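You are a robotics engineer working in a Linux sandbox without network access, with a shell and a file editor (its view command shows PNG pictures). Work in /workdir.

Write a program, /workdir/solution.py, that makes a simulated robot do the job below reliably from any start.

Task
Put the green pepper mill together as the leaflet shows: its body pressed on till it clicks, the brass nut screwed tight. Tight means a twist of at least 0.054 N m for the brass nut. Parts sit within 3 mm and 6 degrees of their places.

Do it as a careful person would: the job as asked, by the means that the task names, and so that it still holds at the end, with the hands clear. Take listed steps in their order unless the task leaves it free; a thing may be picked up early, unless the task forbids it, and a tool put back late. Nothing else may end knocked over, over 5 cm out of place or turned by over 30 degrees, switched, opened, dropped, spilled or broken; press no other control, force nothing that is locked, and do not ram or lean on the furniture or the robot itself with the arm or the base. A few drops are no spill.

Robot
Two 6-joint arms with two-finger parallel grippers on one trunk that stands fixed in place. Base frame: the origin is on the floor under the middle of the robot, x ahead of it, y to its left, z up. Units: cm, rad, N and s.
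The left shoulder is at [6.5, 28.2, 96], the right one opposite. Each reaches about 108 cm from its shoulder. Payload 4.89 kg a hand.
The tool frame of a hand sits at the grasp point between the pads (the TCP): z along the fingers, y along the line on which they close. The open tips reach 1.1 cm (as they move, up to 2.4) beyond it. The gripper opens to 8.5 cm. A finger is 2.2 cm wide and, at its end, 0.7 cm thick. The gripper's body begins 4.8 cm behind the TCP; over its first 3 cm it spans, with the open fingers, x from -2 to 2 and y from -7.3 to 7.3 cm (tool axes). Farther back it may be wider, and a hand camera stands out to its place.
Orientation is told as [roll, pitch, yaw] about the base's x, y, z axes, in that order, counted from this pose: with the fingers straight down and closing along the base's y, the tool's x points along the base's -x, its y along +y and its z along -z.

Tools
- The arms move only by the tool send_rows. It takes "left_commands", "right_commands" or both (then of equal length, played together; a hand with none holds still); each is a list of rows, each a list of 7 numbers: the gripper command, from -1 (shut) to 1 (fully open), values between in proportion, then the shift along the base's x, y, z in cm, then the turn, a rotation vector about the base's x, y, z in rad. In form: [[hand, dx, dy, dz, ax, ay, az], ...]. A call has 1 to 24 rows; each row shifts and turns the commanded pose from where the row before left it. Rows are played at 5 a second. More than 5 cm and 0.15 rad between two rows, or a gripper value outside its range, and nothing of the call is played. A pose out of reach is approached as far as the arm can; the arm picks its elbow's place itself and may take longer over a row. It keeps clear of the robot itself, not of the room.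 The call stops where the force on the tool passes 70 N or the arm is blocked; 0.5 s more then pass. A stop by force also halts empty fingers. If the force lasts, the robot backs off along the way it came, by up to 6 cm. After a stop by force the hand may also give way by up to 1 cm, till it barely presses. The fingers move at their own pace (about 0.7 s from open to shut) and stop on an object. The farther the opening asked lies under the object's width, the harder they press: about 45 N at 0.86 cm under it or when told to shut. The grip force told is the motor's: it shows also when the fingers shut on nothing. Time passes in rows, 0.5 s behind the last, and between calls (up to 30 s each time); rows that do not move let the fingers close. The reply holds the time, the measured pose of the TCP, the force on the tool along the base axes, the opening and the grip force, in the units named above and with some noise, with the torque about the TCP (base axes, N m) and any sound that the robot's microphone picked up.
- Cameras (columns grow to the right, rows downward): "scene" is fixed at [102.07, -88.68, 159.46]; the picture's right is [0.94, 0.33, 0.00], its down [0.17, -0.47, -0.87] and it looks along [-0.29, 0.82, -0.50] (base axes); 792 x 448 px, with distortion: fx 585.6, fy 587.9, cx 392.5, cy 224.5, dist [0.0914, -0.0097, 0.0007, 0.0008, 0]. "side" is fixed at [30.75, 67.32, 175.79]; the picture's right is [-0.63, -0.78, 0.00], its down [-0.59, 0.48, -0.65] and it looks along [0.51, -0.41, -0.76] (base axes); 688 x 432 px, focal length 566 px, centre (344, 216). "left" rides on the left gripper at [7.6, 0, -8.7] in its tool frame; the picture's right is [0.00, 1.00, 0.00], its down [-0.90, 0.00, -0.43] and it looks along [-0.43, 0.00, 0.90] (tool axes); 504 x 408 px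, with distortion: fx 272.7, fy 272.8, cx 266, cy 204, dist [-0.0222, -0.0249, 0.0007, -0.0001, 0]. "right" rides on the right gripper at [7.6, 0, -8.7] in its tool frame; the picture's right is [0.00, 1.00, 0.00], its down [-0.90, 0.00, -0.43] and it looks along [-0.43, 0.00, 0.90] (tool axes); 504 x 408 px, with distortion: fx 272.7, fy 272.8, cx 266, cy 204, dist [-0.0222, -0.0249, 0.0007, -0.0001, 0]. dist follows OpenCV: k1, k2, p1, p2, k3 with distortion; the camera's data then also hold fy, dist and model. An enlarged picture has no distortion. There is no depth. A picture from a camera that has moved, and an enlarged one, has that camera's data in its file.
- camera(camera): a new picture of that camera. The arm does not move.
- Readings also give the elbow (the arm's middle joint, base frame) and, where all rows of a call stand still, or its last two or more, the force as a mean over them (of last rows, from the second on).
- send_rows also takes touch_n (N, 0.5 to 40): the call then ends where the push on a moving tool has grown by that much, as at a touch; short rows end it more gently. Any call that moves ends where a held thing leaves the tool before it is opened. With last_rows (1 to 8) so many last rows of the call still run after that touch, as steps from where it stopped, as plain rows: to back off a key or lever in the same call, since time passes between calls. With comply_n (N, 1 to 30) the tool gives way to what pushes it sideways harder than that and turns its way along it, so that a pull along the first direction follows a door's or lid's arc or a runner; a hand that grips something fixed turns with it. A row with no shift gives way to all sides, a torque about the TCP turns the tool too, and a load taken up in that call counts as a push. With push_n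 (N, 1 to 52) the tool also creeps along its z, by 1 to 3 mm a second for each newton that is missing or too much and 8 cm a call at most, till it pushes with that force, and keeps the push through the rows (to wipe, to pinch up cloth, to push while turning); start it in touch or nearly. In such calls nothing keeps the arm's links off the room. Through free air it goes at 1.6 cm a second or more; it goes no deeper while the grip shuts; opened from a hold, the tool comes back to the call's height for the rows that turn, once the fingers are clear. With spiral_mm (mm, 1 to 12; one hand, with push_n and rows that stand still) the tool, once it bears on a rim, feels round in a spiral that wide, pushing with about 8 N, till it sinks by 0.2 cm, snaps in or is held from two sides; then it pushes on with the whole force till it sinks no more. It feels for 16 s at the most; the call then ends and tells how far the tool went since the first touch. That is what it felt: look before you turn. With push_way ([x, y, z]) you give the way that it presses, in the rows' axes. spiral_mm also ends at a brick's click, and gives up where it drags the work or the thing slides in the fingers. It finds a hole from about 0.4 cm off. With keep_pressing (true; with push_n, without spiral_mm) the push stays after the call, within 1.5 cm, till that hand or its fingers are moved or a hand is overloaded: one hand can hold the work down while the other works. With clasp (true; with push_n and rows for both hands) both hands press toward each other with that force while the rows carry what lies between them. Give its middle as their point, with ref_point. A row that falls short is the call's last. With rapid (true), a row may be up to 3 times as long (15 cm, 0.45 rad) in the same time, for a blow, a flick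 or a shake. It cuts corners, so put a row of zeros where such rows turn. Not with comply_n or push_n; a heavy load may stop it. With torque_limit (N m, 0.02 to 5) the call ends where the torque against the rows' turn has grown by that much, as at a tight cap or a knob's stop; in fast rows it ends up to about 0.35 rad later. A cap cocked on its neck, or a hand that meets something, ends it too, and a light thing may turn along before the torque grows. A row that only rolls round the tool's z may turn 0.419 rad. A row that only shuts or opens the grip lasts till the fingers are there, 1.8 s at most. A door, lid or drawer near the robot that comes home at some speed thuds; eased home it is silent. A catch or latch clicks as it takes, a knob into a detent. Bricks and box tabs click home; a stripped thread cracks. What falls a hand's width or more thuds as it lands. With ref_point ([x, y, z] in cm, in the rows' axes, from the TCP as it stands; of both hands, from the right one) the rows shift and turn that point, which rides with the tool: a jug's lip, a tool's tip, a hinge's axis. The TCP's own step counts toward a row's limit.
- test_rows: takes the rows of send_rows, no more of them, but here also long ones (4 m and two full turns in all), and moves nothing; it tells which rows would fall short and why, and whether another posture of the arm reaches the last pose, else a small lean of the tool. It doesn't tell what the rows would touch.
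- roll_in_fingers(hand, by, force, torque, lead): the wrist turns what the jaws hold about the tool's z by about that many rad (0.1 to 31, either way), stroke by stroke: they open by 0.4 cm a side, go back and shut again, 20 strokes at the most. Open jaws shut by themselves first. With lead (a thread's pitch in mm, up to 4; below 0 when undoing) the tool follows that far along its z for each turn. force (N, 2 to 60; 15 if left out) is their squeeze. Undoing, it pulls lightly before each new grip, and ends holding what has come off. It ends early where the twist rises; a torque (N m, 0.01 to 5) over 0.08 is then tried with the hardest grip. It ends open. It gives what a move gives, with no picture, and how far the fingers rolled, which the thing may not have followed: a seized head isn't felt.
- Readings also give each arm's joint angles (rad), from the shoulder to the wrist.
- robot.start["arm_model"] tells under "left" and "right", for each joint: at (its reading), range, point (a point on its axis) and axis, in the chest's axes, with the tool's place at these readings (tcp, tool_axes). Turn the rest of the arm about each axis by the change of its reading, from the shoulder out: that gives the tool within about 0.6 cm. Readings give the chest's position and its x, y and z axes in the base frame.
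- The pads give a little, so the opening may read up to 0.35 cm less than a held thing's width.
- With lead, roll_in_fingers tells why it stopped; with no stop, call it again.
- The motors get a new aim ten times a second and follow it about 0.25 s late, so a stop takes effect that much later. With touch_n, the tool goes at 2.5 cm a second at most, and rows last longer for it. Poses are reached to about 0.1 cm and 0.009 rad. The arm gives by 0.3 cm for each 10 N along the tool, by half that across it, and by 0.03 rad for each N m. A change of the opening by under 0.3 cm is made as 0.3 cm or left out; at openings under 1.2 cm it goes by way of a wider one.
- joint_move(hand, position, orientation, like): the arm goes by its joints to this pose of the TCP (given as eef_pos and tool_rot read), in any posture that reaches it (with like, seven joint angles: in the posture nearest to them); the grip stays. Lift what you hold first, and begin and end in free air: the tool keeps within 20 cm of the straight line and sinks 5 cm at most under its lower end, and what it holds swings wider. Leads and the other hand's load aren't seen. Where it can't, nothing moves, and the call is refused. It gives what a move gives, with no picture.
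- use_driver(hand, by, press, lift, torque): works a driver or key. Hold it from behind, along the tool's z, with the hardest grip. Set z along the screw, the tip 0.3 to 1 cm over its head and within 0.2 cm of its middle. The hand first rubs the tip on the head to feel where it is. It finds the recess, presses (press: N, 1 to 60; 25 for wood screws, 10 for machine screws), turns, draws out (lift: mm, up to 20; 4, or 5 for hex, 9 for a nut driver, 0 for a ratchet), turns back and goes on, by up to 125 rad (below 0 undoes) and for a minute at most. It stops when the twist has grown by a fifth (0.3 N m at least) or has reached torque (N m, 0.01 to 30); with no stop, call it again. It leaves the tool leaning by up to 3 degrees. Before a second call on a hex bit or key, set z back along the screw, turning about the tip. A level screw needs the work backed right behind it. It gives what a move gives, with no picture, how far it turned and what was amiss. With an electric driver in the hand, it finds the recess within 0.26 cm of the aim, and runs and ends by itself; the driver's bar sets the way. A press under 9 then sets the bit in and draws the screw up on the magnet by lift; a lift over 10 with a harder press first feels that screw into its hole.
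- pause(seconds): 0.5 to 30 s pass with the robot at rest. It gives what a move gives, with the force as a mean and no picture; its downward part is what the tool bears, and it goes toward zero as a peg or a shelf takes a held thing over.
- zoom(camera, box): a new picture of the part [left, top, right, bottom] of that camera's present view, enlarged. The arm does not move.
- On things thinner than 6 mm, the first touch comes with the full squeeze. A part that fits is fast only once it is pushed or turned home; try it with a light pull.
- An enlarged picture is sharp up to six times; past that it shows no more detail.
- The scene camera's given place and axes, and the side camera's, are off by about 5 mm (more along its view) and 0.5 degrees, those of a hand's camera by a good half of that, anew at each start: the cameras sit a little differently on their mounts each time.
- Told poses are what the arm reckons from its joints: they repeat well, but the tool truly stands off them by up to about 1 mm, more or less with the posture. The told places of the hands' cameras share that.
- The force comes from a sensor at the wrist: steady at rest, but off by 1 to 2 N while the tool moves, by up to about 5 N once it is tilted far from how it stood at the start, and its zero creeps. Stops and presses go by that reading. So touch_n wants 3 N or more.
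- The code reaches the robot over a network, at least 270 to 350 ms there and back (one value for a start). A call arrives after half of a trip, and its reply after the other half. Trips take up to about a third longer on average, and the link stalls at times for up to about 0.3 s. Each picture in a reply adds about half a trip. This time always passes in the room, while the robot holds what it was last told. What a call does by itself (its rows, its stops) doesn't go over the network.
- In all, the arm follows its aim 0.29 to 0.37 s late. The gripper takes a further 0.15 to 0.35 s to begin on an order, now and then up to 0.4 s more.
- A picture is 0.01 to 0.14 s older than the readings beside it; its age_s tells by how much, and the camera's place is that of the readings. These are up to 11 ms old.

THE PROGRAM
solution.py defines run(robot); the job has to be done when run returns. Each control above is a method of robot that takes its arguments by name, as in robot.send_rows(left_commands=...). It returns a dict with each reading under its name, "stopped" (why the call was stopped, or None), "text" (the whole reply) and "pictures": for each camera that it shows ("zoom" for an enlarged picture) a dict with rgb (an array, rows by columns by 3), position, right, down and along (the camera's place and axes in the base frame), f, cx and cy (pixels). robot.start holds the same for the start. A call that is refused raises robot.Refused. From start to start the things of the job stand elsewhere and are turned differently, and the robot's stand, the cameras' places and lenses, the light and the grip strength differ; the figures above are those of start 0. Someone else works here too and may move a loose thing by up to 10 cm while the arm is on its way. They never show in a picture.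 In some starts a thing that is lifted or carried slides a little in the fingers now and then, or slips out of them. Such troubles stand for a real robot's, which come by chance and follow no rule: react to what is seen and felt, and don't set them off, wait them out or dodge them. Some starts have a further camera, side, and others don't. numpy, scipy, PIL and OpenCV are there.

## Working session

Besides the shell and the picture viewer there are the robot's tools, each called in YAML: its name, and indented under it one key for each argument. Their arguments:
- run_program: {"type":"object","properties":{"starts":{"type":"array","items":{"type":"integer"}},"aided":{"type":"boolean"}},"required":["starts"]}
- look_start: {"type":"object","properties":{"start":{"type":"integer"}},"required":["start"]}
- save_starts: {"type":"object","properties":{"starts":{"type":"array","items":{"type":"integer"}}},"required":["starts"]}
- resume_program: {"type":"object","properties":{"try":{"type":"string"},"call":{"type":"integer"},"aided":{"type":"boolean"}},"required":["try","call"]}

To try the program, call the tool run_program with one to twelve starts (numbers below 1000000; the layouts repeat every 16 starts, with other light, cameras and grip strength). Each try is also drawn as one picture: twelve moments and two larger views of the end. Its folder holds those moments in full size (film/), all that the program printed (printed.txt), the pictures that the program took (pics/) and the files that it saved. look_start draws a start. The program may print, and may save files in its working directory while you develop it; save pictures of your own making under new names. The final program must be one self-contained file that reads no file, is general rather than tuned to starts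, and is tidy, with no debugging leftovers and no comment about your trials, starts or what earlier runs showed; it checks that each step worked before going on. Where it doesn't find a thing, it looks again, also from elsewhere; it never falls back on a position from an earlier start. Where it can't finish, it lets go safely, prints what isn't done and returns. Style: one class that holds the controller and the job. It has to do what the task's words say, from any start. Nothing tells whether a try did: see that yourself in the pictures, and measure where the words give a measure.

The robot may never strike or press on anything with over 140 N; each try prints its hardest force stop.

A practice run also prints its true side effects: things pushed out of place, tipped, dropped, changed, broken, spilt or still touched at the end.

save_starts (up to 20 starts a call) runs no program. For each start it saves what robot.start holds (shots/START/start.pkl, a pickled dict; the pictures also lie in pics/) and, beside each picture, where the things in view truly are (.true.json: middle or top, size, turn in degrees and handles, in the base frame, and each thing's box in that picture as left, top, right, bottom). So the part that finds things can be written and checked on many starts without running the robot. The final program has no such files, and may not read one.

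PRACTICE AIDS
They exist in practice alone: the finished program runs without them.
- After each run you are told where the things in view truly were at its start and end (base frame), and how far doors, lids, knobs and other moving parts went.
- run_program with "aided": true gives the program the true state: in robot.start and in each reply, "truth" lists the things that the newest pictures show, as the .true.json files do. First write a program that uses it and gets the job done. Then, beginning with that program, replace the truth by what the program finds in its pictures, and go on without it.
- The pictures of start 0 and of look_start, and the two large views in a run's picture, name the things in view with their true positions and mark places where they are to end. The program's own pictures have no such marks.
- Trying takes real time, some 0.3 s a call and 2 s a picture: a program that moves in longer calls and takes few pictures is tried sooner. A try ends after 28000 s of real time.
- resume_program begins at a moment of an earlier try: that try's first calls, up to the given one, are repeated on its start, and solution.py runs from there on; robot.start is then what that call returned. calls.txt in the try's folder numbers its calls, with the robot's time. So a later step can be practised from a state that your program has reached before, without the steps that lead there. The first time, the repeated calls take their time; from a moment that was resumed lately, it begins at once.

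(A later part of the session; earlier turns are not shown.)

```bash
cd /workdir && cat src/d_fit* src/e_find*
```

```text
# ------------------------------------------------- fitting shapes to pictures

@functools.lru_cache(None)
def section(stack):
    """Filled half-section of stacked parts, 50 cells to the cm, a little shrunk."""
    image = np.zeros((1100, 200), np.uint8)
    for name, height in stack:
        outline = (np.array(PROFILE[name])[:, :2] + [0, height + 1]) * 50
        cv2.fillPoly(image, [np.round(outline).astype(np.int32)], 1)
    return cv2.erode(image, np.ones((5, 5))) > 0


def profile_edges(profile, eye):
    """Points and tangents of the rims and outlines that a turned shape shows to an eye."""
    corners = np.array(profile)
    start, run = corners[:, :2], np.roll(corners[:, :2], -1, 0) - corners[:, :2]
    normals = unit(run[:, ::-1] * [1, -1])
    away, bearing = np.hypot(eye[0], eye[1]), np.arctan2(eye[1], eye[0])
    points, tangents = [], []
    for k, (radius, height) in enumerate(start):
        angle = bearing + np.linspace(0, 2 * np.pi, int(12 + 22 * radius), endpoint=False)
        before, after = (n[0] * (away * np.cos(angle - bearing) - radius) + n[1] * (eye[2] - height) > 0
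                         for n in normals[[k - 1, k]])
        angle = angle[(before | after if corners[k, 2] else before != after) & (radius > 0)]
        points.append(np.stack([radius * np.cos(angle), radius * np.sin(angle), height + 0 * angle], -1))
        tangents.append(np.stack([-np.sin(angle), np.cos(angle), 0 * angle], -1))
        count = int(round(length(run[k]) / 0.22))
        if normals[k, 0] > 0.05 and count:
            radius, height = (start[k] + run[k] * (np.arange(count)[:, None] + 0.5) / count).T
            cosine = (radius[0] - normals[k, 1] * (eye[2] - height[0]) / normals[k, 0]) / max(away, 1e-6)
            for angle in bearing + np.arccos(cosine) * np.array([-1, 1]) if abs(cosine) < 1 else ():
                points.append(np.stack([radius * np.cos(angle), radius * np.sin(angle), height], -1))
                tangents.append(np.tile(unit(np.append(run[k, 0] * np.array([np.cos(angle), np.sin(angle)]),
                                                       run[k, 1])), (count, 1)))
    return np.concatenate(points), np.concatenate(tangents)


def part_edges(name, eye):
    points, tangents = profile_edges(PROFILE[name], eye)
    if name != "shaft":
        return points, tangents
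    half, bottom, top = SQUARE
    turned = (points[:, 2] < bottom + 0.05) | (points[:, 2] > top - 0.05)
    square = np.array([(x, y, z) for x in (-half, half) for y in (-half, half) for z in np.arange(bottom + 0.3, top, 0.4)
                       if max(x * (eye[0] - x), y * (eye[1] - y)) > 0] or np.zeros((0, 3)))
    return np.concatenate([points[turned], square]), np.concatenate([tangents[turned], np.tile(UP, (len(square), 1))])


def sight_lines(points, eye, reach):
    steps = np.linspace(0.06, 1, 48) ** 2 * reach + 0.05
    return points[:, None] + unit(eye - points)[:, None] * steps[:, None]


def turned_shape(*stack):
    """The edge model of parts, given as (name, height), that stand on one axis."""
    def edges(eye):
        pieces = [part_edges(name, eye - height * UP) for name, height in stack]
        points = np.concatenate([piece[0] + height * UP for piece, (_, height) in zip(pieces, stack)])
        tangents = np.concatenate([piece[1] for piece in pieces])
        path, filled = sight_lines(points, eye, 9.0), section(stack)
        row = np.clip(np.round((path[..., 2] + 1) * 50), 0, filled.shape[0] - 1).astype(int)
        column = np.clip(np.round(length(path[..., :2]) * 50), 0, filled.shape[1] - 1).astype(int)
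        seen = ~filled[row, column].any(1)
        return points[seen], tangents[seen]
    return edges


def wire_shape(lines):
    """The edge model of straight lines, each given by its two ends."""
    points, tangents = [], []
    for start, end in np.array(lines, float):
        count = max(4, int(length(end - start) / 0.15))
        points.append(start + (end - start) * (np.arange(count)[:, None] + 0.5) / count)
        tangents.append(np.tile(unit(end - start), (count, 1)))
    return lambda eye: (np.concatenate(points), np.concatenate(tangents))


def tones(view):
    """Brightness and two colour differences, on a logarithmic scale."""
    red, green, blue = np.moveaxis(np.log(view["rgb"].astype(np.float32) + 14), -1, 0)
    return np.stack([(red + green + blue) / 3, 2.0 * (red - green), 1.3 * (green - blue)], -1)


def edge_peaks(view, points, tangents, reach):
    """For each model point the way across its edge, and offsets and strengths of picture edges that way."""
    if "slopes" not in view:
        smooth = blur(tones(view), 1.3)
        view["slopes"] = np.gradient(smooth, axis=1), np.gradient(smooth, axis=0)
    across = unit(np.cross(points - view["pose"][:3, 3], tangents))
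    pixel = np.median(project(view, points)[2]) / view["f"]
    offsets = np.linspace(-reach, reach, 2 * int(np.clip(reach / pixel, 8, 160)) + 1)
    columns, rows, _ = project(view, points[:, None] + across[:, None] * offsets[:, None])
    way = unit(np.stack([columns[:, -1] - columns[:, 0], rows[:, -1] - rows[:, 0]]).T).T[:, :, None, None]
    right, down = (sample(slope, columns, rows) for slope in view["slopes"])
    contrast = length(right * way[0] + down * way[1]) - 0.8 * length(down * way[0] - right * way[1])
    before, here, after = contrast[:, :-2], contrast[:, 1:-1], contrast[:, 2:]
    peaks = np.where((here > before) & (here >= after) & (here > 0), here, 0)
    places = offsets[1:-1] + (offsets[1] - offsets[0]) * 0.5 * (after - before) / np.maximum(2 * here - before - after, 1e-9)
    best = np.argsort(-peaks, 1)[:, :8]
    peaks, places = np.take_along_axis(peaks, best, 1), np.take_along_axis(places, best, 1)
    return across, np.where(peaks > 0, places, 9.0), peaks ** 2 / (peaks ** 2 + 0.022 ** 2)


def shown_edges(shape, pose, view, hiders):
    """The model's points and tangents that a picture can show."""
    eye = view["pose"][:3, 3]
    points, tangents = shape(mapped(inverted(pose), eye[None])[0])
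    points, tangents = mapped(pose, points), tangents @ pose[:3, :3].T
    columns, rows, depth = project(view, points)
    height, width = view["rgb"].shape[:2]
    shown = (columns > 3) & (columns < width - 4) & (rows > 3) & (rows < height - 4) & (depth > 2)
    path = sight_lines(points, eye, 0.8 * np.median(length(points - eye)))
    for solid in [*hiders, *view.get("hiders", ())]:
        shown &= distance(path, solid).min(1) > 0
    return points[shown], tangents[shown]


def fit(shape, pose, views, spread, pivot=None, hiders=()):
    """Move a shape onto the edges in pictures.

    spread tells how far it is expected to shift along and to turn about the axes of pivot.
    Gives the pose and its support: the share of the shape's edges that the pictures bear out (nan if all are hidden).
    """
    pivot = pose if pivot is None else pivot
    spread, found, support = np.array(spread, float), np.zeros(6), 0.0
    random = np.random.default_rng(0)

    def placed(values):
        return pivot @ small_motion(values * spread) @ inverted(pivot) @ pose

    for starts, width in ((240, 2.5), (24, 0.6), (1, 0.0)):
        gains, places, strengths = [], [], []
        for view in views:
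            points, tangents = shown_edges(shape, placed(found), view, hiders)
            if len(points) < 12:
                continue
            across, arms = unit(np.cross(points - view["pose"][:3, 3], tangents)), points - pivot[:3, 3]
            gain = np.hstack([across @ pivot[:3, :3], np.cross(arms, across) @ pivot[:3, :3]]) * spread
            _, place, strength = edge_peaks(view, points, tangents, 0.15 + width * length(gain).max())
            gains.append(gain), places.append(place + (gain @ found)[:, None]), strengths.append(strength)
        if not gains:
            return pose, np.nan
        gain, place, strength = (np.concatenate(rows) for rows in (gains, places, strengths))
        if starts > 1:
            some = random.permutation(len(gain))[:160]
            gain, place, strength = gain[some], place[some], strength[some]
        guesses = found + 0.5 * width * random.normal(size=(starts, 6)) * (np.arange(starts) > 0)[:, None]
        for tolerance in np.geomspace(0.04 + 0.05 * width, 0.03, 8):
            for keep in (False, True):
                misses = place - (guesses @ gain.T)[..., None]
                weights = strength * np.exp(-0.5 * (misses / tolerance) ** 2)
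                shares = weights.max(-1).mean(-1)
                if keep:
                    order = np.argsort(0.5 * dot(guesses, guesses) - 60 * shares)[:max(1, 2 * len(guesses) // 3)]
                    guesses, support = guesses[order], float(shares[order[0]])
                    continue
                weights *= 60 / len(gain) / tolerance ** 2 / np.maximum(weights.sum(-1, keepdims=True), 1)
                normal = np.einsum("hn,ni,nj->hij", weights.sum(-1), gain, gain, optimize=True) + np.eye(6)
                guesses = np.linalg.solve(normal, (dot(weights, place) @ gain)[..., None])[..., 0]
        found = guesses[0]
    return placed(found), support


def imprint(shape, pose, view):
    """The edge model of a part as one picture shows it, which is truer than its drawing from that side."""
    points, tangents = shown_edges(shape, pose, view, ())
    if len(points) < 24:
        return shape
    across, places, strengths = edge_peaks(view, points, tangents, 0.15)
    strengths = strengths * np.exp(-0.5 * (places / 0.05) ** 2)
    clear = strengths.max(1) > 0.2
    points = points + across * np.take_along_axis(places, strengths.argmax(1)[:, None], 1)
    edges = mapped(inverted(pose), points[clear]), tangents[clear] @ pose[:3, :3]
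    return lambda eye: edges

# ------------------------------------------------ finding things by colour

CELL = 0.25
MAP_X, MAP_Y = np.arange(42, 108, CELL), np.arange(-46, 46, CELL)


def likeness(view, colour):
    if colour not in view:
        middle, spread = COLOUR[colour]
        offset = (blur(tones(view), 0.7) - view["counter tones"] - middle) / spread
        view[colour] = np.exp(-0.5 * dot(offset, offset)).astype(np.float32)
    return view[colour]


def brightness(view, least):
    """Near 1 where a picture is brighter than the counter by more than least, else 0."""
    return np.clip(3 * (tones(view)[..., 0] - view["counter tones"][0] - least), 0, 1).astype(np.float32)


def colour_map(views, colour, height):
    """How much each cell of a level plane has this colour, over all views that show it."""
    total, count = 0.0, 0.0
    for view in views:
        values, valid = from_above(view, likeness(view, colour), level_grid(MAP_X, MAP_Y, height))
        total, count = total + values * valid, count + valid
    return (total / np.maximum(count, 1)).astype(np.float32)


def patch_scores(colours, half_length, half_width, yaw=0.0, hole=0.0):
    """How well a patch of the colour with round ends stands out at each cell."""
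    x, y = np.mgrid[-36:37, -36:37] * CELL
    along, across = x * np.cos(yaw) + y * np.sin(yaw), y * np.cos(yaw) - x * np.sin(yaw)
    radius = np.hypot(np.maximum(abs(along) - half_length + half_width, 0), across)
    inside, around = (radius < half_width) & (radius >= hole), abs(radius - half_width - 1.1) < 0.5
    return cv2.filter2D(colours, -1, inside / inside.sum() - 0.9 * around / around.sum(), borderType=cv2.BORDER_CONSTANT)


def best_cells(scores, count, least):
    """(score, x, y, layer) of the highest peaks in a stack of score maps."""
    top = scores.max(0)
    cells = np.argwhere((top == ndimage.maximum_filter(top, 21)) & (top > least))
    peaks = [(top[i, j], MAP_X[i], MAP_Y[j], int(scores[:, i, j].argmax())) for i, j in cells]
    return sorted(peaks, reverse=True)[:count]


def upright_sightings(views, name, level):
    radius, heights = {"rack": (3.0, [1.8]), "body": (2.2, [2, 5, 8])}.get(name) or (RADIUS[name], [0.65 * HEIGHT[name]])
    scores = [patch_scores(colour_map(views, COLOUR_OF[name], level + height), radius, radius, hole=1.0 * (name == "ring"))
              for height in heights]
    return [(score, x, y, None) for score, x, y, _ in best_cells(np.min(scores, 0)[None], 5, 0.08)]


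def sightings(views, name, level):
    """Likely places of a thing, best first, as (score, x, y, yaw); yaw is None unless it is long and lies."""
    found = upright_sightings(views, "rack" if name == "shaft" else name, level)
    if name not in ("body", "shaft"):
        return found
    half_width, step = (2.4, 12) if name == "body" else (0.4, 3)
    yaws = np.radians(np.arange(0, 180, step))
    colours = colour_map(views, COLOUR_OF[name], level + half_width + 0.3)
    scores = np.array([patch_scores(colours, HEIGHT[name] / 2, half_width, yaw) for yaw in yaws])
    lying = [(score, x, y, yaws[k]) for score, x, y, k in best_cells(scores, 2, 0.1)]
    return found[:1] + lying + found[1:2] if name == "shaft" else sorted(found[:2] + lying, reverse=True, key=lambda s: s[0])


def coil_contrast(view, pose, moves, hiders):
    """For each move of the spring, how much brighter a picture is inside its outline than outside, point by point."""
    eye, centre = view["pose"][:3, 3], middle("spring", pose)
    points, tangents = shown_edges(turned_shape(("spring", 0.0)), pose, view, hiders)
    if len(points) < 12:
        return np.zeros((len(moves), 0))
    if "coils" not in view:
        size = 2 * int(0.2 * view["f"] / length(centre - eye)) + 1
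        gap = cv2.getStructuringElement(cv2.MORPH_ELLIPSE, (size, size))
        view["coils"] = cv2.morphologyEx(brightness(view, 0.35), cv2.MORPH_CLOSE, gap)
    outward = unit(np.cross(points - eye, tangents))
    outward *= np.sign(dot(outward, points - centre))[:, None]
    bands = (np.vstack([points + side * way * outward for way in (0.08, 0.2, 0.32)]) for side in (-1, 1))
    inner, outer = (sample(view["coils"], *project(view, mapped(moves, band + COIL_SHADE * UP))[:2]) for band in bands)
    return inner - outer


def fit_coils(pose, views, reach, hiders):
    """(pose, support) of the resting spring, from its bright patch: its coils are too alike to serve as edges."""
    for span in (2 * reach, 0.4 * reach):
        centre, steps = middle("spring", pose), np.linspace(-span, span, 11)
        turns = turn("z", steps[2:-2] / 2 if is_lying(pose) else [0.0]) @ shift(*-centre)
        moves = np.concatenate([shift(*centre + [x, y, 0]) @ turns for x in steps for y in steps])
        contrast = np.hstack([coil_contrast(view, pose, moves, hiders) for view in views])
        if not contrast.size:
            return pose, np.nan
        pose = moves[contrast.mean(1).argmax()] @ pose
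    return pose, contrast.mean(1).max()


def counter_edge(bare):
    """The x at which the counter begins, from the map of its colour."""
    across = np.percentile(bare[:, abs(MAP_Y) < 25], 65, axis=1)
    return float(MAP_X[np.argmax(ndimage.gaussian_filter1d(across, 2, order=1) * (MAP_X < 85))])


def open_counter(bare):
    """How far each cell lies from the counter's edge and from anything larger than a part."""
    small = cv2.getStructuringElement(cv2.MORPH_ELLIPSE, (45, 45))
    free = cv2.morphologyEx((blur(bare, 1.5) > 0.3).astype(np.uint8), cv2.MORPH_CLOSE, small)
    return ndimage.distance_transform_edt(np.pad(free, 1))[1:-1, 1:-1] * CELL


def leaflet_pose(views, level, edge):
    """The pose of the leaflet's easel on the counter, or None."""
    depth, half, height, ridge = LEAFLET
    bright = [brightness(view, 0.55) for view in views]

    def border(grow):
        """Points round the leaning board, so far outside its edges."""
        slope = np.array([ridge + depth, 0, height])
        ups, alongs = np.linspace(-grow, length(slope) + grow, 12), np.linspace(-half - grow, half + grow, 12)
        return np.array([[-depth, y, 0] + up * unit(slope) for up in ups for y in alongs
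                         if up in ups[[0, -1]] or y in alongs[[0, -1]]])

    def card(poses, points):
        least = np.full((len(poses), len(points)), 2.0)
        for view, image in zip(views, bright):
            values, valid = from_above(view, image, mapped(poses, points))
            least = np.where(valid, np.minimum(least, values), least)
        return np.where(least < 2, least - 0.3, 0).mean(1)

    best = np.array([edge + depth + 5, 0.0, 0.0])
    for margin, spans, counts in ((1.5, (5, 60, 0), (6, 61, 1)), (0.6, (2.4, 2.4, 0.14), (13, 13, 11))):
        trials = best + list(itertools.product(*(np.linspace(-s, s, n) for s, n in zip(spans, counts))))
        poses = turn("z", trials[:, 2])
        poses[:, :3, 3] = trials * [1, 1, 0] + level * UP
        scores = card(poses, border(-margin)) - card(poses, border(margin))
        best = trials[scores.argmax()]
    return poses[scores.argmax()] if scores.max() > 0.2 else None


@functools.lru_cache(None)
def rests(name):
    """The poses in which a part can rest, over the point under its middle, the most upright first."""
    outline = np.array([(s * r, z) for r, z, _ in PROFILE[name] for s in (-1, 1)], np.float32)
    hull = cv2.convexHull(outline)[:, 0].astype(float)
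    middle, poses = np.array([0, HEIGHT[name] / 2]), {}
    for start, end in zip(hull, np.roll(hull, -1, 0)):
        way = unit(end - start)
        normal = np.array([way[1], -way[0]])
        if normal[0] > -1e-6 and -0.3 < (middle - start) @ way < length(end - start) + 0.3:
            angle = np.arctan2(abs(normal[0]), -normal[1])
            poses[angle] = shift(z=(start - middle) @ normal) @ turn("y", angle) @ shift(z=-middle[1])
    poses = [poses[angle] for angle in sorted(poses)]
    return {"shaft": list(filter(is_lying, poses)), "spring": poses[:2]}.get(name, poses)
```

```bash
cd /workdir && cat src/e_grasp* src/f_job*
```

```text
# ---------------------------------------------------------- parts and grasps

def first(items):
    return items[0]


def require(condition, trouble):
    if not condition:
        raise RuntimeError(trouble)


def middle(name, pose):
    return pose[:3, 3] + pose[:3, 2] * BANDS[name][-1][2] / 2


def solids_of(things):
    return [cylinder(pose, *band) for name, pose in things.items() for band in BANDS[name]]


def outline_of(things):
    """Points on the outsides of things."""
    angles = np.linspace(0, 2 * np.pi, 6, endpoint=False)
    return np.concatenate([mapped(pose, np.array([(radius * np.cos(a), radius * np.sin(a), z) for a in angles
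                                                  for radius, bottom, top in BANDS[name]
                                                  for z in np.linspace(bottom, top, 2 + int((top - bottom) / 4))]))
                           for name, pose in things.items()])


def spheres_of(name, pose):
    """Rows of x, y, z and radius that roughly cover a part."""
    rows = []
    for radius, bottom, top in BANDS[name]:
        inset = min(0.6 * radius, (top - bottom) / 2)
        heights = np.linspace(bottom + inset, top - inset, 1 + int((top - bottom) / 2))
        rows += [(*(pose[:3, 3] + z * pose[:3, 2]), 0.3 + 1.1 * radius) for z in heights]
    return np.array(rows)


def without(things, *names):
    return {name: pose for name, pose in things.items() if name not in names}


def apart_from(things, name, pose):
    """The things that a part at this pose has to stay out of: the shaft may stand in its rack."""
    return without(things, name, "rack") if name == "shaft" and not is_lying(pose) else without(things, name)


TILTS = (0, 20, 40, -20, 10, 30, 52, -40)


def grasp(name, tilt, height, depth, across=0.0):
    """The tool in a part's frame: the pads reach depth past the part's axis at this height."""
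    return shift(z=height) @ pointing(tilt, 0) @ shift(-across, 0, depth - finger_reach(WIDTH[name]))


def corner_grasp(name, tilt, height):
    """A grasp with the pads' lowest corner at this height."""
    across = PAD_HALF_WIDTH * np.clip(tilt / 28, -1, 1)
    return grasp(name, tilt, height + (PAD_HALF_WIDTH - abs(across)) * abs(np.sin(np.radians(tilt))), 0, across)


def shallow_grasp(name, tilt, height, beyond):
    """A grasp for a lying part: the pads' tips cross its axis at this height, and reach only so far beyond it."""
    return grasp(name, tilt, height, 0, beyond / np.cos(np.radians(tilt)) - PAD_HALF_WIDTH)


@functools.lru_cache(None)
def grasps(name):
    """The ways to hold a part for putting it on, the best first."""
    if name == "shaft":
        return [*(grasp(name, tilt, 7.0, 1.25) for tilt in (40, 50, 62)),
                *(shallow_grasp(name, tilt, 6.5, 0.6) for tilt in (50, 62))]
    if name == "body":
        return [*(grasp(name, tilt, 6.3, 1.65) for tilt in (50, 60, 72)),
                *(grasp(name, tilt, 7.6, 1.4) for tilt in (42, 60, 80))]
    if name == "spring":
        return [*(corner_grasp(name, tilt, 0.7) for tilt in (42, 50)), shallow_grasp(name, 50, 1.3, 0.5)]
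    if name == "top":
        return [grasp(name, tilt, 2.5, 1.6) for tilt in TILTS]
    height = {"foot": 1.72, "ring": 1.0, "guide": 1.63, "nut": 0.35}[name]
    return [corner_grasp(name, tilt, height) for tilt in ((42, 50) if name == "ring" else TILTS)]


@functools.lru_cache(None)
def all_grasps(name):
    """Those, and further ways that only serve to move a part or to turn it over."""
    if name in ("foot", "guide"):
        return grasps(name)
    if name == "shaft":
        return grasps(name) + [grasp(name, 90, height, 0.9 - 0.052 * height) for height in (4.5, 7, 10, 12.5)]
    if name == "body":
        return grasps(name) + [grasp(name, tilt, height, 1.2) for tilt in (72, 90, 108, 120) for height in (5.2, 7.4)]
    more = [grasp(name, 90, HEIGHT[name] / 2, min(RADIUS[name] - 0.2, 1.3))]
    more += [grasp(name, tilt, 2.2, 1.2) if name == "top" else corner_grasp(name, tilt, 0.4) for tilt in TILTS]
    more += [shallow_grasp(name, 45, 0.8, 0.9)] if name == "nut" else []
    over = shift(z=HEIGHT[name]) @ turn("y", np.pi)
    return grasps(name) + more + [over @ hold for hold in more[1:]]


def contact(name, held):
    """The frame, in the tool's, where the pads touch a held part; its z lies along the part."""
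    return shift(z=finger_reach(WIDTH[name]) - 0.8) @ turn("y", np.arctan2(held[0, 2], held[2, 2]))


def rise_at_mill(name):
    """How far above its seat a part is clear of the mill."""
    return (HEIGHT["foot"] if name == "shaft" else SHAFT_TIP) + 2.5 - SEAT[name]


def straight(start, end, step):
    """Poses along a straight way, at most step apart."""
    way, rotation = end[:3, 3] - start[:3, 3], rotation_between(start, end)
    shares = np.linspace(0, 1, 2 + int(max(length(way) / step, length(rotation) / 0.1)))
    poses = turn(unit(rotation), shares * length(rotation)) @ start
    poses[:, :3, 3] = start[:3, 3] + shares[:, None] * way
    return poses


def barrier(gap):
    """Grows steeply as a gap closes; RISKY is reached at about half a centimetre."""
    return np.maximum(gap - 0.3, 0.01) ** -2.0


def nearest_gap(points, radii, centres, sizes):
    """The least gap between two sets of spheres, for each of the leading entries."""
    squares = dot(points, points)[..., None] + dot(centres, centres)[..., None, :] - 2 * points @ np.swapaxes(centres, -1, -2)
    return (np.sqrt(np.maximum(squares, 0)) - radii[:, None] - sizes).min((-1, -2))


def arm_spheres(hand, joints, opening, load=()):
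    """Centres and radii of the spheres over an arm, its hand and its load, in that order."""
    tools, centres, radii = arm_at(SIDE[hand], joints)
    carried = np.vstack([hand_spheres(opening), *load])
    return np.concatenate([centres, mapped(tools, carried[:, :3])], -2), np.append(radii, carried[:, 3])


def detours(hand, ends):
    """Postures that may serve on the way between two others."""
    side = SIDE[hand]
    start, goal = arm_at(side, ends)[0]
    inward = unit((SHOULDER * [1, side, 1] - goal[:3, 3]) * [1, 1, 0])
    steps = ((0, 5, 0), (0, 12, 0), (0, 22, 0), (0, 0, 8), (8, 8, 0), (8, 18, 0), (18, 22, 0), (20, 8, 0))
    near = joints_for(side, np.array([shift(*(back * inward + up * UP)) @ end @ shift(z=-out)
                                      for end in (start, goal) for back, up, out in steps]))
    mixed = np.hstack([near[:, :3], np.roll(near[:, 3:], len(steps), 0)])
    return np.vstack([joints_for(side, np.array([HOME[hand], shift(18, -16 * side, 2) @ HOME[hand]])), near, mixed])


RISKY = 25.0
AZIMUTHS = np.radians(np.arange(0, 360, 15))
HOME = {hand: shift(36, 30 * side, 122) @ DOWNWARD for hand, side in SIDE.items()}
SURVEY = ((56, 8, 5, 0), (66, 14, 15, -45), (62, 8, -10, -115), (60, -2, 15, 40), (70, 8, 28, 0))
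SURVEY_HEIGHT, USUAL_COUNTER = 121.5, 90.0
SURE = dict(dict.fromkeys(SEAT, 0.62), shaft=0.45, spring=0.5, mill=0.4)
KEPT, SLID, SWUNG = ((0.01, 0.03, 0.01, 0.003, 0.003, 0.003), (0.03, 0.03, 0.35, 0.003, 0.005, 0.003),
                     (0.35, 0.04, 0.35, 0.02, 0.15, 0.02))
NUDGES = ((0, 0), (0, 0), (0.1, 0), (-0.1, 0), (0, 0.1), (0, -0.1))
TWISTS = tuple((0, 0, np.radians(angle)) for angle in (0, 22, 45, -22, 10, -35))
PRESS_OPENING, PRESS_RISE = 3.3, 8.0
PITCH, NUT_TRAVEL, NUT_RISE = 0.7, 0.5, 4.0
SQUARE_PLAY, GRIP_GIVE = 0.22, 1.15
ATTEMPTS = 5
SEARCH_ORDER = ("shaft", "body", "top", "foot", "guide", "ring", "nut", "spring")


class MillAssembler:
    """Controls both arms and builds the mill. A step that fails raises RuntimeError and is tried anew."""

    def __init__(self, robot):
        self.robot, self.reading = robot, robot.start
        self.asked = dict.fromkeys(SIDE, FULL_OPENING)
        self.bias = dict.fromkeys(SIDE, np.zeros(3))
        self.camera_error = dict.fromkeys(SIDE, np.eye(4))
        self.height_error = dict.fromkeys(SIDE, 0.0)
        self.mount = {hand: inverted(camera_pose(robot.start["pictures"][hand])) @ self.tool(hand) for hand in SIDE}
        self.counter_tones = {}
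        self.level, self.edge, self.free_counter = USUAL_COUNTER, None, None
        self.counter, self.furniture = [], []
        self.things, self.built, self.planned_risk = {}, [], 0.0
        self.held, self.imprint = {}, None
        self.approaches = {key: [] for key in itertools.product(SIDE, SEAT)}

    # ------------------------------------------------------------ planning

    def risk(self, hand, joints, opening, things, snug=None, load=(), other=None):
        """How close postures come to anything. The counter and the things named in snug may be neared closely."""
        risks = barrier(joint_room(joints))
        reachable = risks < 4 * RISKY
        points, radii = arm_spheres(hand, joints[reachable], opening, load)
        groups = [(self.counter, 1 if snug is None else 4), (self.furniture, 1)]
        groups += [(solids_of({name: pose}), 4 if name in (snug or ()) else 1) for name, pose in things.items()]
        total = barrier(2 + nearest_gap(points[:, ARM_SPHERES:ARM_SPHERES + BULKY_SPHERES],
                                        radii[ARM_SPHERES:ARM_SPHERES + BULKY_SPHERES], points[:, :14], radii[:14]))
        for solids, weight in groups:
            if solids:
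                total += barrier(weight * np.min([(distance(points, solid) - radii).min(-1) for solid in solids], 0))
        if load:
            total += np.clip(self.edge + 3 - points[:, -len(load[0]):, 0].mean(1), 0, 2)
        if other is not None:
            total += barrier(nearest_gap(points, radii, *other))
        risks[reachable] += total
        return risks

    def visit_risk(self, hand, name, tools, rise, things, snug=()):
        """The risk of taking up or setting down a part at each of these tool poses."""
        backed = np.array([shift(z=-way) for way in (0, BACK_OFF / 2, BACK_OFF)])
        raised = np.array([shift(z=way) for way in np.linspace(0, rise, 2 + int(rise / 7))[1:]])
        risks = np.zeros(len(tools))
        for poses, opening in ((tools[:, None] @ backed, WIDTH[name] + SLACK), (raised @ tools[:, None], WIDTH[name])):
            alive = risks < RISKY
            joints = joints_for(SIDE[hand], poses[alive])
            jumps = abs(np.diff(joints, axis=1)).max((1, 2), initial=0) > 1.5
            found = self.risk(hand, joints, opening, without(things, name), snug).max(1) + RISKY * jumps
            risks[alive] = np.maximum(risks[alive], found)
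        return risks

    def best_pickup(self, hand, name, hold, things):
        """(risk, tool in the part's frame) for the best way round to take a part with this grasp."""
        holds = turn("z", AZIMUTHS[::6] if name == "shaft" else AZIMUTHS) @ hold
        tools = things[name] @ holds
        sight = np.linspace(self.eye(hand, tools), things[name][:3, 3] + 0.3 * UP, 20)
        hidden = np.any([distance(sight, solid).min(0) < 0 for solid in solids_of(without(things, name))], 0)
        stretched = np.minimum(barrier(joint_room(joints_for(SIDE[hand], shift(z=10) @ tools))), 3.0)
        tried = sum(tools[:, :3, 2] @ way > 0.9 for way in self.approaches[hand, name])
        risks = self.visit_risk(hand, name, tools, 4.0, things) + 2.0 * hidden + stretched + 1.5 * tried
        return risks.min(), holds[risks.argmin()]

    def best_placing(self, hand, name, hold, goal, things, on_mill):
        """(risk, part's pose) for the best way round to set down a part at a goal."""
        poses = goal @ turn("z", AZIMUTHS)
        if not on_mill:
            outline = mapped(poses, outline_of({name: np.eye(4)}))
            gaps = [distance(outline, solid) for solid in solids_of(apart_from(things, name, goal)) + self.furniture]
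            risks = barrier(np.min([*gaps, outline[..., 0] - self.edge], axis=(0, 2)))
            risks += self.visit_risk(hand, name, shift(z=0.3) @ poses @ hold, 4.0, things)
        else:
            stack = list(SEAT)[:list(SEAT).index(name)]
            risks = self.visit_risk(hand, name, shift(z=0.3) @ poses @ hold, rise_at_mill(name), things, stack)
            if name == "top":
                risks = ndimage.maximum_filter1d(risks, 7, mode="wrap")
        return risks.min(), poses[risks.argmin()]

    def best_way(self, name, things, goal, on_mill=True):
        """(risk, hand, tool in the part's frame) for the best way to bring a part to a goal in one go."""
        best = (RISKY, None, None)
        for rank, hold in enumerate(grasps(name)):
            for hand in SIDE:
                if 0.4 * rank < best[0]:
                    risk, turned = self.best_pickup(hand, name, hold, things)
                    risk += 0.4 * rank
                    if risk < best[0]:
                        risk += self.best_placing(hand, name, turned, goal, things, on_mill)[0]
                        best = min(best, (risk, hand, turned), key=first)
        return best

    def best_press(self, site, things):
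        """(risk, hand, its pose) for pressing on the body's rim at a site."""
        best, others = (RISKY, None, None), without(things, "foot", "shaft", "ring", "spring", "body")
        for tilt, hand in itertools.product((0, 15, 28), SIDE):
            poses = site @ shift(z=SEAT["body"]) @ turn("z", AZIMUTHS) @ corner_grasp("body", tilt, HEIGHT["body"])
            joints = joints_for(SIDE[hand], np.array([poses, shift(z=PRESS_RISE) @ poses]))
            travel = length((joints[1] - joints_for(SIDE[hand], self.tool(hand))) * JOINT_LEVER)
            risks = self.risk(hand, joints, PRESS_OPENING, others).max(0) + 0.004 * travel + 0.08 * tilt
            best = min(best, (risks.min(), hand, poses[risks.argmin()]), key=first)
        return best

    def best_pair(self, site, things):
        """(risk, turning hand, its pose, the other hand's pose) for tightening the nut at a site."""
        best = (RISKY, None, None, None)
        over = site @ shift(z=SEAT["nut"]) @ turn("z", AZIMUTHS) @ grasps("nut")[0]
        for hand in SIDE:
            joints = joints_for(SIDE[hand], over)
            postures = np.array([joints, joints_for(SIDE[hand], shift(z=NUT_RISE) @ over)])
            turning = np.median(self.risk(hand, postures, WIDTH["nut"] + SLACK, without(things, "nut"), SEAT).max(0))
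            points, radii = arm_spheres(hand, joints[::3], WIDTH["nut"] + SLACK)
            swept = points[:, :ARM_SPHERES + BULKY_SPHERES].reshape(-1, 3), np.tile(radii[:ARM_SPHERES + BULKY_SPHERES], 8)
            for tilt in (85, 75) if turning < best[0] else ():
                holds = site @ shift(z=SEAT["top"]) @ turn("z", AZIMUTHS) @ grasp("top", tilt, 2.2, 0.9)
                poses = holds[:, None] @ np.array([shift(z=-way) for way in (0, BACK_OFF)])
                risks = self.risk(OTHER[hand], joints_for(-SIDE[hand], poses), FULL_OPENING - 1, without(things, "top"),
                                  SEAT, other=swept).max(1) + turning + 0.03 * (85 - tilt)
                best = min(best, (risks.min(), hand, over[abs(joints[:, 5]).argmin()], holds[risks.argmin()]),
                           key=first)
        return best

    def free_spots(self, name, things, count):
        """Points on the bare counter with room for a part, the roomiest and handiest first."""
        grid = level_grid(MAP_X, MAP_Y, self.level)
        others = solids_of(without(things, name)) + self.furniture
        room = np.min([self.free_counter - 1, *(distance(grid + UP, solid) for solid in others)], 0)
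        scores = np.minimum(room, 8) - 0.15 * np.hypot(np.maximum(grid[..., 0] - 68, 0) * 2, grid[..., 1])
        scores[room < RADIUS[name] + 1.2] = -np.inf
        spots = []
        while len(spots) < count and np.isfinite(scores.max()):
            spots.append(grid[np.unravel_index(scores.argmax(), scores.shape)])
            scores[length(grid - spots[-1]) < 5] = -np.inf
        return spots

    def resting_places(self, name, things, lying):
        """Poses for a part on free spots: standing, or else lying in various directions."""
        poses = [rest for rest in rests(name) if abs(lean(rest) - 90 * lying) < 12][:1]
        return [shift(*spot) @ turn("z", yaw) @ pose for spot in self.free_spots(name, things, 6) for pose in poses
                for yaw in (AZIMUTHS[::3] if lying else [0.0])]

    def moves(self, name, things, lying):
        """(risk, hand, tool in the part's frame, goal) for the free places that a part can be moved to, the safest first."""
        pickups = [(*self.best_pickup(hand, name, hold, things), hand) for hold in all_grasps(name) for hand in SIDE]
        moves = []
        for goal in self.resting_places(name, things, lying):
            best = (RISKY, None, None, goal)
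            for risk, hold, hand in sorted(pickups, key=first):
                if risk + 2 < best[0]:
                    placing = self.best_placing(hand, name, hold, goal, things, False)[0]
                    best = min(best, (risk + placing, hand, hold, goal), key=first)
            moves.append(best)
        return sorted((move for move in moves if move[1]), key=first)

    def onward_risk(self, name, things, standing_first):
        """The risk of bringing a part to its seat, in one go or after standing it up elsewhere."""
        if not standing_first:
            return self.best_way(name, things, things["foot"] @ shift(z=SEAT[name]))[0]
        return min((risk / 2 + self.onward_risk(name, {**things, name: goal}, False)
                    for risk, _, _, goal in self.moves(name, things, False)[:3]), default=RISKY)

    def site_risk(self, site):
        """The summed risk of building the mill on a foot that stands at this pose."""
        things, total = dict(self.things, foot=site), 0.0
        for name in ORDER:
            goal = site @ shift(z=SEAT[name])
            risk = self.best_way(name, things, goal)[0]
            if risk >= RISKY:
                risk = 6 + min(self.best_placing(hand, name, grasps(name)[0], goal, things, True)[0] for hand in SIDE)
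            things[name], total = goal, total + risk
            if name == "body":
                total += self.best_press(site, things)[0]
        return total + 2 * self.best_pair(site, things)[0]
```

```bash
cd /workdir && cat src/g_move* src/h_look*
```

```text
    def travel_risk(self, hand, joints):
        """The risk of postures for an arm as it is now, with its load, and with the other arm where it is."""
        other, (name, held) = OTHER[hand], self.held.get(hand, (None, None))
        return self.risk(hand, joints, self.opening(hand), without(self.things, name), load=[spheres_of(name, held)] if name else (),
                         other=arm_spheres(other, joints_for(SIDE[other], self.tool(other)), self.opening(other)))

    def route(self, hand, goal):
        """Postures between which straight joint moves bring the tool to a pose without touching anything."""
        ends = joints_for(SIDE[hand], np.array([self.tool(hand), goal]))
        risks = self.travel_risk(hand, ends)
        require(risks[1] < 8 * RISKY, f"the {hand} arm can't go there")
        limit = max(4.0, 1.05 * risks.max())
        path = self.cheapest_path(hand, np.vstack([ends, detours(hand, ends)]), limit)
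        if path is None:
            ways = np.array([self.way_out(hand, end) for end in ends])
            path = self.cheapest_path(hand, np.vstack([ends, *ways, detours(hand, ways[:, -1])]), 2 * limit)
        require(path is not None, f"there is no free way for the {hand} arm")
        return path

    def way_out(self, hand, joints):
        """Postures that lead from a cramped one, step by step, to where there is more room."""
        random, way = np.random.default_rng(0), [joints]
        for _ in range(12):
            trials = way[-1] + 3 * unit(random.normal(size=(120, 6))) / JOINT_LEVER
            way.append(trials[self.travel_risk(hand, trials).argmin()])
        return way[1:]

    def cheapest_path(self, hand, nodes, limit):
        """The best way from the first posture to the second, by way of the others, within a limit of risk; or None."""
        nodes = nodes[self.travel_risk(hand, nodes) <= limit]
        spans = length((nodes[:, None] - nodes) * JOINT_LEVER)
        costs, known = spans + 12.0, set()
        while True:
            totals, before = dijkstra(costs, indices=0, return_predecessors=True)
            if np.isinf(totals[1]):
                return None
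            path = [1]
            while path[0]:
                path.insert(0, before[path[0]])
            fresh = set(zip(path, path[1:])) - known
            if not fresh:
                return nodes[path]
            for a, b in fresh:
                risks = self.travel_risk(hand, np.linspace(nodes[a], nodes[b], 3 + int(spans[a, b] / 1.2)))
                costs[a, b] = 12 + spans[a, b] * (1 + 1.5 * risks.mean()) if risks.max() <= limit else np.inf
            known |= fresh

    # -------------------------------------------------------------- moving

    def act(self, control, **arguments):
        """Use a control of the robot, keep its readings, and notice when a part has left the fingers."""
        self.reading = reply = getattr(self.robot, control)(**arguments)
        if self.held and "left the tool" in str(reply["stopped"]):
            self.reading = self.robot.pause(seconds=1.0)
        for hand, (name, held) in list(self.held.items()):
            if self.reading[hand + "_opening"] < 0.4 * WIDTH[name]:
                del self.held[hand]
                self.things.pop(name, None)
                if self.is_on_mill(name, self.tool(hand) @ held):
                    self.things[name] = self.things["foot"] @ shift(z=SEAT[name])
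                raise RuntimeError(f"the {name} slipped out of the fingers")
        return reply

    def tool(self, hand):
        pose = shift(*(self.reading[hand + "_eef_pos"] + self.bias[hand]))
        pose[:3, :3] = Rotation.from_euler("xyz", self.reading[hand + "_tool_rot"]).as_matrix()
        return pose @ DOWNWARD

    def opening(self, hand):
        return round(float(self.reading[hand + "_opening"]), 1)

    def send(self, hand, steps, **limits):
        """Play steps (shift and turn) with the grip as it is; tells whether they ran to their end."""
        rows = [[2 * self.asked[hand] / FULL_OPENING - 1, *map(float, step)] for step in steps]
        return not any(self.act("send_rows", **{hand + "_commands": rows[k:k + 24]}, **limits)["stopped"]
                       for k in range(0, len(rows), 24))

    def follow(self, hand, poses, **limits):
        steps = np.hstack([np.diff(poses[:, :3, 3], axis=0), rotation_between(poses[:-1], poses[1:])])
        return self.send(hand, steps, **limits)

    def slide(self, hand, goal, step=1.5, **limits):
        """Move the tool straight to a pose; tells whether it got there."""
        return self.follow(hand, straight(self.tool(hand), goal, step), **limits)

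    def go(self, hand, goal):
        """Move the tool to a pose, round whatever is in the way."""
        postures = self.route(hand, goal)
        for start, end in zip(postures, postures[1:]):
            for count in itertools.count(2):
                poses = arm_at(SIDE[hand], np.linspace(start, end, count))[0]
                if (length(np.diff(poses[:, :3, 3], axis=0)).max() < 3.5
                        and length(rotation_between(poses[:-1], poses[1:])).max() < 0.13):
                    break
            if not self.follow(hand, poses):
                raise RuntimeError(f"the {hand} arm was stopped: {self.reading['stopped']}")

    def set_opening(self, hand, width):
        if abs(width - self.asked[hand]) > 0.01:
            self.asked[hand] = min(width, FULL_OPENING)
            self.send(hand, np.zeros((1, 6)))

    def park(self, hand):
        if length(self.tool(hand)[:3, 3] - HOME[hand][:3, 3]) > 3:
            self.go(hand, HOME[hand])

    # ------------------------------------------------------------- looking

    def in_picture(self, hand, tools, points):
        """Pixel places, in the hand camera's own picture, of points seen from tool poses."""
        lens = self.robot.start["pictures"][hand]
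        seen = mapped(self.mount[hand] @ inverted(tools), points)
        slopes = np.clip(seen[..., :2] / np.maximum(seen[..., 2:], 1), -1.1, 1.1)
        squared, (k1, k2) = dot(slopes, slopes)[..., None], lens.get("dist", (0, 0))[:2]
        return slopes * (1 + k1 * squared + k2 * squared ** 2) * lens["f"] + [lens["cx"], lens["cy"]]

    def picture_size(self, hand):
        return np.array(self.robot.start["pictures"][hand]["rgb"].shape[1::-1])

    def load_solids(self, hand, tool):
        return [solid for name, held in [self.held.get(hand, (None, None))] if name
                for solid in solids_of({name: tool @ held})]

    def eye(self, hand, tools):
        return (tools @ inverted(self.mount[hand]))[..., :3, 3]

    def look(self, hand, points=None, margin=0.8):
        """A picture from a hand's camera, enlarged to some points or else of all that it sees."""
        size = self.picture_size(hand)
        centre = half = size / 2
        if points is not None:
            pixels = self.in_picture(hand, self.tool(hand), np.vstack([points + margin * way for way in np.eye(3)]
                                                                      + [points - margin * way for way in np.eye(3)]))
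            low, high = np.clip(pixels.min(0), 0, size), np.clip(pixels.max(0), 0, size)
            half = half * np.clip(max((high - low) / size), 1 / 6, 1)
            centre = np.clip((low + high) / 2, half, size - half)
        picture = self.robot.zoom(camera=hand, box=np.round([*(centre - half), *(centre + half)]).astype(int).tolist())
        picture = picture["pictures"]["zoom"]
        view = {key: picture[key] for key in ("rgb", "f", "cx", "cy")}
        view.update(told=camera_pose(picture), opening=self.opening(hand))
        self.correct(hand, view)
        self.bias[hand] = view["tool"][:3, 3] - self.reading[hand + "_eef_pos"]
        return view

    def correct(self, hand, view):
        """Give a view the camera's true pose, as far as it is known."""
        pose = shift(z=self.height_error[hand]) @ view["told"] @ self.camera_error[hand]
        tool = pose @ self.mount[hand]
        view.update(pose=pose, tool=tool, hiders=hand_solids(tool, view["opening"]) + self.load_solids(hand, tool))
        view["counter tones"] = self.counter_tones.get(hand)

    def visibility(self, hand, tool, targets):
        """The share of the targets' outsides that a hand's camera would see from a tool pose."""
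        points = outline_of(targets)
        pixels = self.in_picture(hand, tool, points)
        seen = ((pixels > 8) & (pixels < self.picture_size(hand) - 8)).all(-1)
        lines = points[:, None] + (self.eye(hand, tool) - points)[:, None] * np.linspace(0.03, 0.9, 36)[:, None]
        others = without(self.things, *targets, *(name for name, _ in self.held.values()))
        for solid in hand_solids(tool, self.opening(hand)) + self.load_solids(hand, tool) + solids_of(others) + self.furniture:
            seen &= distance(lines, solid).min(1) > 0
        return seen.mean()

    def go_to_see(self, hand, targets, near, ranges=(24, 30), unlike=None, lowest=0.0):
        """Bring the camera to where it sees the targets well: close to one tool pose, from another side than a second."""
        points = outline_of(targets)
        centre = (points.min(0) + points.max(0)) / 2
        stances = [near - shift(*near[:3, 3]) + np.eye(4)]
        stances += [pointing(tilt, azimuth) for tilt in (0, 20, 40) for azimuth in range(0, 360, 30)]
        sights = [inverted(self.mount[hand]) @ shift(*(far * unit(np.array([across, down, 1]))))
                  for far in ranges for across in (-0.4, 0, 0.4) for down in (-0.15, 0.15, 0.4)]
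        tools = np.array([shift(*centre) @ stance @ shift(*-sight[:3, 3]) for stance in stances for sight in sights])
        joints = joints_for(SIDE[hand], tools)
        costs = length((joints - joints_for(SIDE[hand], near)) * JOINT_LEVER) + 60 * length(rotation_between(tools, near))
        costs += 25 * self.travel_risk(hand, joints)
        costs += 400 * (np.minimum(tools[:, 2, 3], self.eye(hand, tools)[:, 2]) < lowest)
        if unlike is not None:
            apart = length(unit(self.eye(hand, tools) - centre) - unit(self.eye(hand, unlike) - centre))
            costs += 400 * np.maximum(0.6 - apart, 0)
        best = (400.0, None)
        for k in np.argsort(costs):
            if costs[k] < best[0]:
                best = min(best, (costs[k] + 150 * (1 - self.visibility(hand, tools[k], targets)), k))
        if best[1] is None:
            raise RuntimeError(f"the {hand} hand finds no place to look from")
        self.go(hand, tools[best[1]])

    def overview(self, hand):
        """Pictures of the whole counter from above."""
        views = []
        for x, y, tilt, azimuth in SURVEY:
            self.go(hand, shift(x, y * SIDE[hand], SURVEY_HEIGHT) @ pointing(tilt, azimuth * SIDE[hand]))
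            views.append(self.look(hand))
        return views

    def calibrate_hand(self, hand):
        """Find how the camera sits, from the counter's grain and from the open fingers."""
        self.park(OTHER[hand])
        self.set_opening(hand, FULL_OPENING)
        views = self.overview(hand)
        self.camera_error[hand], level, agreeing = calibrate(views, self.level)
        if agreeing < 40:
            self.camera_error[hand], level = np.eye(4), self.level
        elif not self.counter_tones:
            self.level = level
        self.height_error[hand] = self.level - level
        grid = level_grid(np.arange(68, 88, 0.5), np.arange(-20, 20, 0.5), self.level)
        self.counter_tones[hand] = np.median(np.concatenate(
            [values[valid] for values, valid in (from_above(view, tones(view), grid) for view in views)]), 0)
        tool = self.tool(hand)
        fingers = self.look(hand, mapped(tool, np.reshape(PAD_LINES, (-1, 3))), margin=0.8)
        found, support = fit(wire_shape(PAD_LINES), fingers["tool"], [dict(fingers, hiders=())], (0.4, 0.4, 0.4, 0, 0, 0))
        found = found if support > 0.5 else tool
        found[:3, :3] = tool[:3, :3]
        self.mount[hand] = inverted(fingers["pose"]) @ found
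        for view in views:
            self.correct(hand, view)
        return views

    def map_counter(self):
        """Calibrate both cameras, and find the counter, what stands round it, and every part."""
        views = [view for hand in ("right", "left") for view in self.calibrate_hand(hand)]
        bare = colour_map(views, "counter", self.level)
        self.edge, self.free_counter = counter_edge(bare), open_counter(bare)
        self.counter = [box(shift(self.edge + 39, 0, self.level / 2), (40, 200, self.level / 2))]
        self.fence_off(self.edge)
        leaflet = leaflet_pose(views, self.level, self.edge)
        if leaflet is not None:
            self.furniture.append(wedge(leaflet, *LEAFLET))
        self.take_stock("left", views)

    def fence_off(self, rearmost):
        """Keep the hands from the back of the counter, where other things stand, except as far as the parts lie."""
        self.furniture[:2] = [box(shift(max(self.edge + back, rearmost + room) + 20, 0, self.level), (20, 200, height))
                              for back, room, height in ((30, 1.5, 6.5), (38, 6, 30))]

    def take_stock(self, hand, views=()):
        """Find the mill and all loose parts; for those that one hand doesn't find, the other looks too."""
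        missing = [name for name in SEARCH_ORDER if name not in self.built[1:]]
        for hand, views in ((hand, views), (OTHER[hand], ())):
            if missing:
                self.park(OTHER[hand])
                views = views or self.overview(hand)
                for _, x, y, _ in sightings(views, "rack", self.level)[:1]:
                    self.things["rack"] = shift(x, y, self.level)
                missing = [name for name in missing if not self.identify(hand, name, views)]
        require(not missing, f"the {' and the '.join(missing)} can't be seen")
        self.fence_off(outline_of(without(self.things, "rack"))[:, 0].max())

    def group(self, name, pose):
        """The poses of a part and, with the foot, of all that is built on it."""
        return {part: pose @ shift(z=SEAT[part]) for part in self.built} if name in self.built else {name: pose}

    def mill(self):
        return self.group("foot", self.things["foot"])

    def is_on_mill(self, name, pose):
        return bool(self.built) and name != "foot" and length((middle(name, pose) - self.things["foot"][:3, 3])[:2]) < 2

    def fit_part(self, name, pose, views, reach, tipping=0.0):
        """(pose, support) of a part near a pose; it stays at rest unless it may tip."""
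        parts = self.group(name, np.eye(4))
        turning = min(0.2 * reach, 0.14) if is_lying(pose) or "shaft" in parts else 0.0
        lengthwise = reach * (4 if name == "shaft" and is_lying(pose) else 1)
        pivot = shift(*middle(name, pose)) @ turn("z", np.arctan2(pose[1, 2], pose[0, 2]))
        others = without(apart_from(self.things, name, pose), *parts, *(part for part, _ in self.held.values()))
        if name == "spring" and not tipping:
            return fit_coils(pose, views, reach, solids_of(others))
        return fit(turned_shape(*((part, place[2, 3]) for part, place in parts.items())), pose, views,
                   (lengthwise, reach, 0.1 + tipping, tipping, tipping, turning), pivot, solids_of(others))

    def guesses(self, name, views):
        """For each place where a part may be, the poses that it may have there."""
        on_mill = name in self.things and self.is_on_mill(name, self.things[name])
        if name in self.things and not on_mill:
            yield [self.things[name]]
        lying = [rest for rest in rests(name) if is_lying(rest)]
        for _, x, y, yaw in sightings(views, "body" if name == "foot" and "body" in self.built else name, self.level):
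            if name in self.built:
                poses = [np.eye(4)]
            elif yaw is not None:
                poses = [turn("z", way) @ shift(ahead) @ rest for ahead in (0, -1.8, 1.8) for rest in lying
                         for way in (yaw, yaw + np.pi)]
            elif name == "shaft":
                poses = [shift(z=SHAFT_IN_RACK) @ turn("z", way) for way in np.radians([0, 22, 45, 67])]
            else:
                poses = [rest for rest in rests(name) if not is_lying(rest)]
                ways = AZIMUTHS[7:18:2] if name == "spring" else AZIMUTHS[::2]
                poses += [turn("z", way) @ rest for rest in lying for way in ways if name != "body"]
            poses = [shift(x, y, self.level) @ pose for pose in poses]
            if self.is_vacant(name, poses[0]) and not self.is_on_mill(name, poses[0]):
                if name == "spring":
                    fits = [self.fit_part(name, pose, views, 0.6) for pose in poses]
                    poses = [fits[np.argmax(np.nan_to_num([support for _, support in fits]))][0]]
                yield poses
        if on_mill:
            yield [self.things["foot"] @ shift(z=SEAT[name] + height) for height in (0, 0.8)]

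    def is_vacant(self, name, pose):
        """Whether a part can be at this pose: on the counter, and not inside another thing."""
        taken = solids_of(without(self.things, "rack", *self.group(name, pose))) + self.furniture[1:]
        point = middle(name, pose)
        return self.is_on_mill(name, pose) or point[0] > self.edge - 1 and all(distance(point, solid) > 0 for solid in taken)

    def identify(self, hand, name, views):
        """Look closely at the places where a part may be; tells whether it was found."""
        best, sure = (None, 0.0), SURE[name if name not in self.built[:-1] else "mill"]
        reach = 1.4 if "body" in self.group(name, np.eye(4)) else 0.6
        for poses in self.guesses(name, views):
            target = self.group(name, poses[0])
            if self.visibility(hand, self.tool(hand), target) < 0.9:
                self.go_to_see(hand, target, self.tool(hand), (38, 44), lowest=self.level + SHAFT_TIP + 5)
            view = self.look(hand, outline_of(target), margin=1 + 2 * reach)
            for count, pose in enumerate(poses):
                for share in (1, 0.5):
                    pose, support = self.fit_part(name, pose, [view], share * reach, 0.15 * self.is_on_mill(name, pose))
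                if self.is_vacant(name, pose):
                    best = max(best, (pose, support + 0.05 * (lean(pose) < 10)), key=lambda guess: guess[1])
                if count and best[1] > sure and name != "shaft":
                    break
            if best[1] > sure:
                break
        if best[1] > 0.75 * sure:
            self.things.update(self.group(name, best[0]))
        return best[1] > 0.75 * sure

    def track(self, hand, name, views, reach):
        """Add a picture of a loose part, or of the foot with all that is on it, to those taken; tells whether it is there."""
        views.append(self.look(hand, outline_of(self.group(name, self.things[name])), margin=0.6 + reach))
        tipping = 0.1 * self.is_on_mill(name, self.things[name])
        pose, _ = self.fit_part(name, self.things[name], views, reach, tipping)
        _, support = self.fit_part(name, pose, views[-1:], 0.02, 0.05 * tipping)
        if support < 0.65 * SURE[name if name not in self.built[:-1] else "mill"]:
            return False
        self.things.update(self.group(name, pose))
        return True

    def locate_mill(self, hand, near):
        """Measure the mill's place from two sides; if it has been moved, look round for it first."""
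        for last_try in (False, True):
            before, views = self.things["foot"], []
            for reach in (0.5, 0.2):
                self.go_to_see(hand, self.mill(), near, unlike=views[0]["tool"] if views else None)
                if not self.track(hand, "foot", views, reach):
                    break
            else:
                return
            require(not last_try and self.identify(hand, "foot", [self.look(hand)]), "the mill isn't where it was")
            near = shift(*(self.things["foot"] - before)[:3, 3]) @ near

    def picture_of_hold(self, hand, margin=0.8):
        name, held = self.held[hand]
        points = outline_of({name: np.eye(4)}) * [1, 1, min(1, 8 / HEIGHT[name])]
        view = self.look(hand, mapped(self.tool(hand) @ held, points), margin)
        others = apart_from(self.things, name, view["tool"] @ held)
        view["hiders"] = hand_solids(view["tool"], view["opening"]) + solids_of(others)
        return view

    def learn_hold(self, hand):
        """Note how a part that has just been gripped looks between the fingers."""
        if self.held[hand][0] == "spring":
            return
        view, (name, held) = self.picture_of_hold(hand), self.held[hand]
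        shape = turned_shape((name, 0.0))
        pose, _ = fit(shape, view["tool"] @ held, [view], (0.02, 0.04, 0.02, 0.004, 0.004, 0.004), view["tool"])
        self.held[hand], self.imprint = (name, inverted(view["tool"]) @ pose), imprint(shape, pose, view)

    def check_hold(self, hand):
        """See how the held part sits now: as before, slid along its axis, or slid and turned between the pads."""
        if self.held[hand][0] == "spring":
            return
        view, (name, held) = self.picture_of_hold(hand), self.held[hand]
        fits = [fit(self.imprint, view["tool"] @ held, [view], spread, view["tool"] @ contact(name, held))
                for spread in (KEPT, SLID, SWUNG)]
        pose, support = fits[np.argmax(np.nan_to_num([support for _, support in fits]) - [0, 0.05, 0.12])]
        self.held[hand] = name, inverted(view["tool"]) @ pose
        if not support > 0.58:
            self.find_hold(hand)

    def find_hold(self, hand):
        """Search a wider picture for a held part that has slid or swung far."""
        view, (name, held) = self.picture_of_hold(hand, 3.5), self.held[hand]
        pose, pivot = view["tool"] @ held, view["tool"] @ contact(name, held)
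        guesses = [(pivot @ turn("y", angle) @ inverted(pivot) @ pose, SWUNG) for angle in (0, 0.35, -0.35, 0.7, -0.7)]
        guesses += [(shift(*far * way) @ pose, spread) for far in (0.8, 1.6, 2.4, 3.2) for way, spread in
                    ((pose[:3, 2], SLID), (-pose[:3, 2], SLID), (-UP, SWUNG))]
        fits = [fit(turned_shape((name, 0.0)), guess, [view], spread, pivot) for guess, spread in [(pose, KEPT), *guesses]]
        handicaps = [0] + [0.05 if spread == SLID else 0.1 for _, spread in guesses]
        pose, _ = fits[np.argmax(np.nan_to_num([support for _, support in fits]) - handicaps)]
        self.held[hand] = name, inverted(view["tool"]) @ pose
        self.learn_hold(hand)
```

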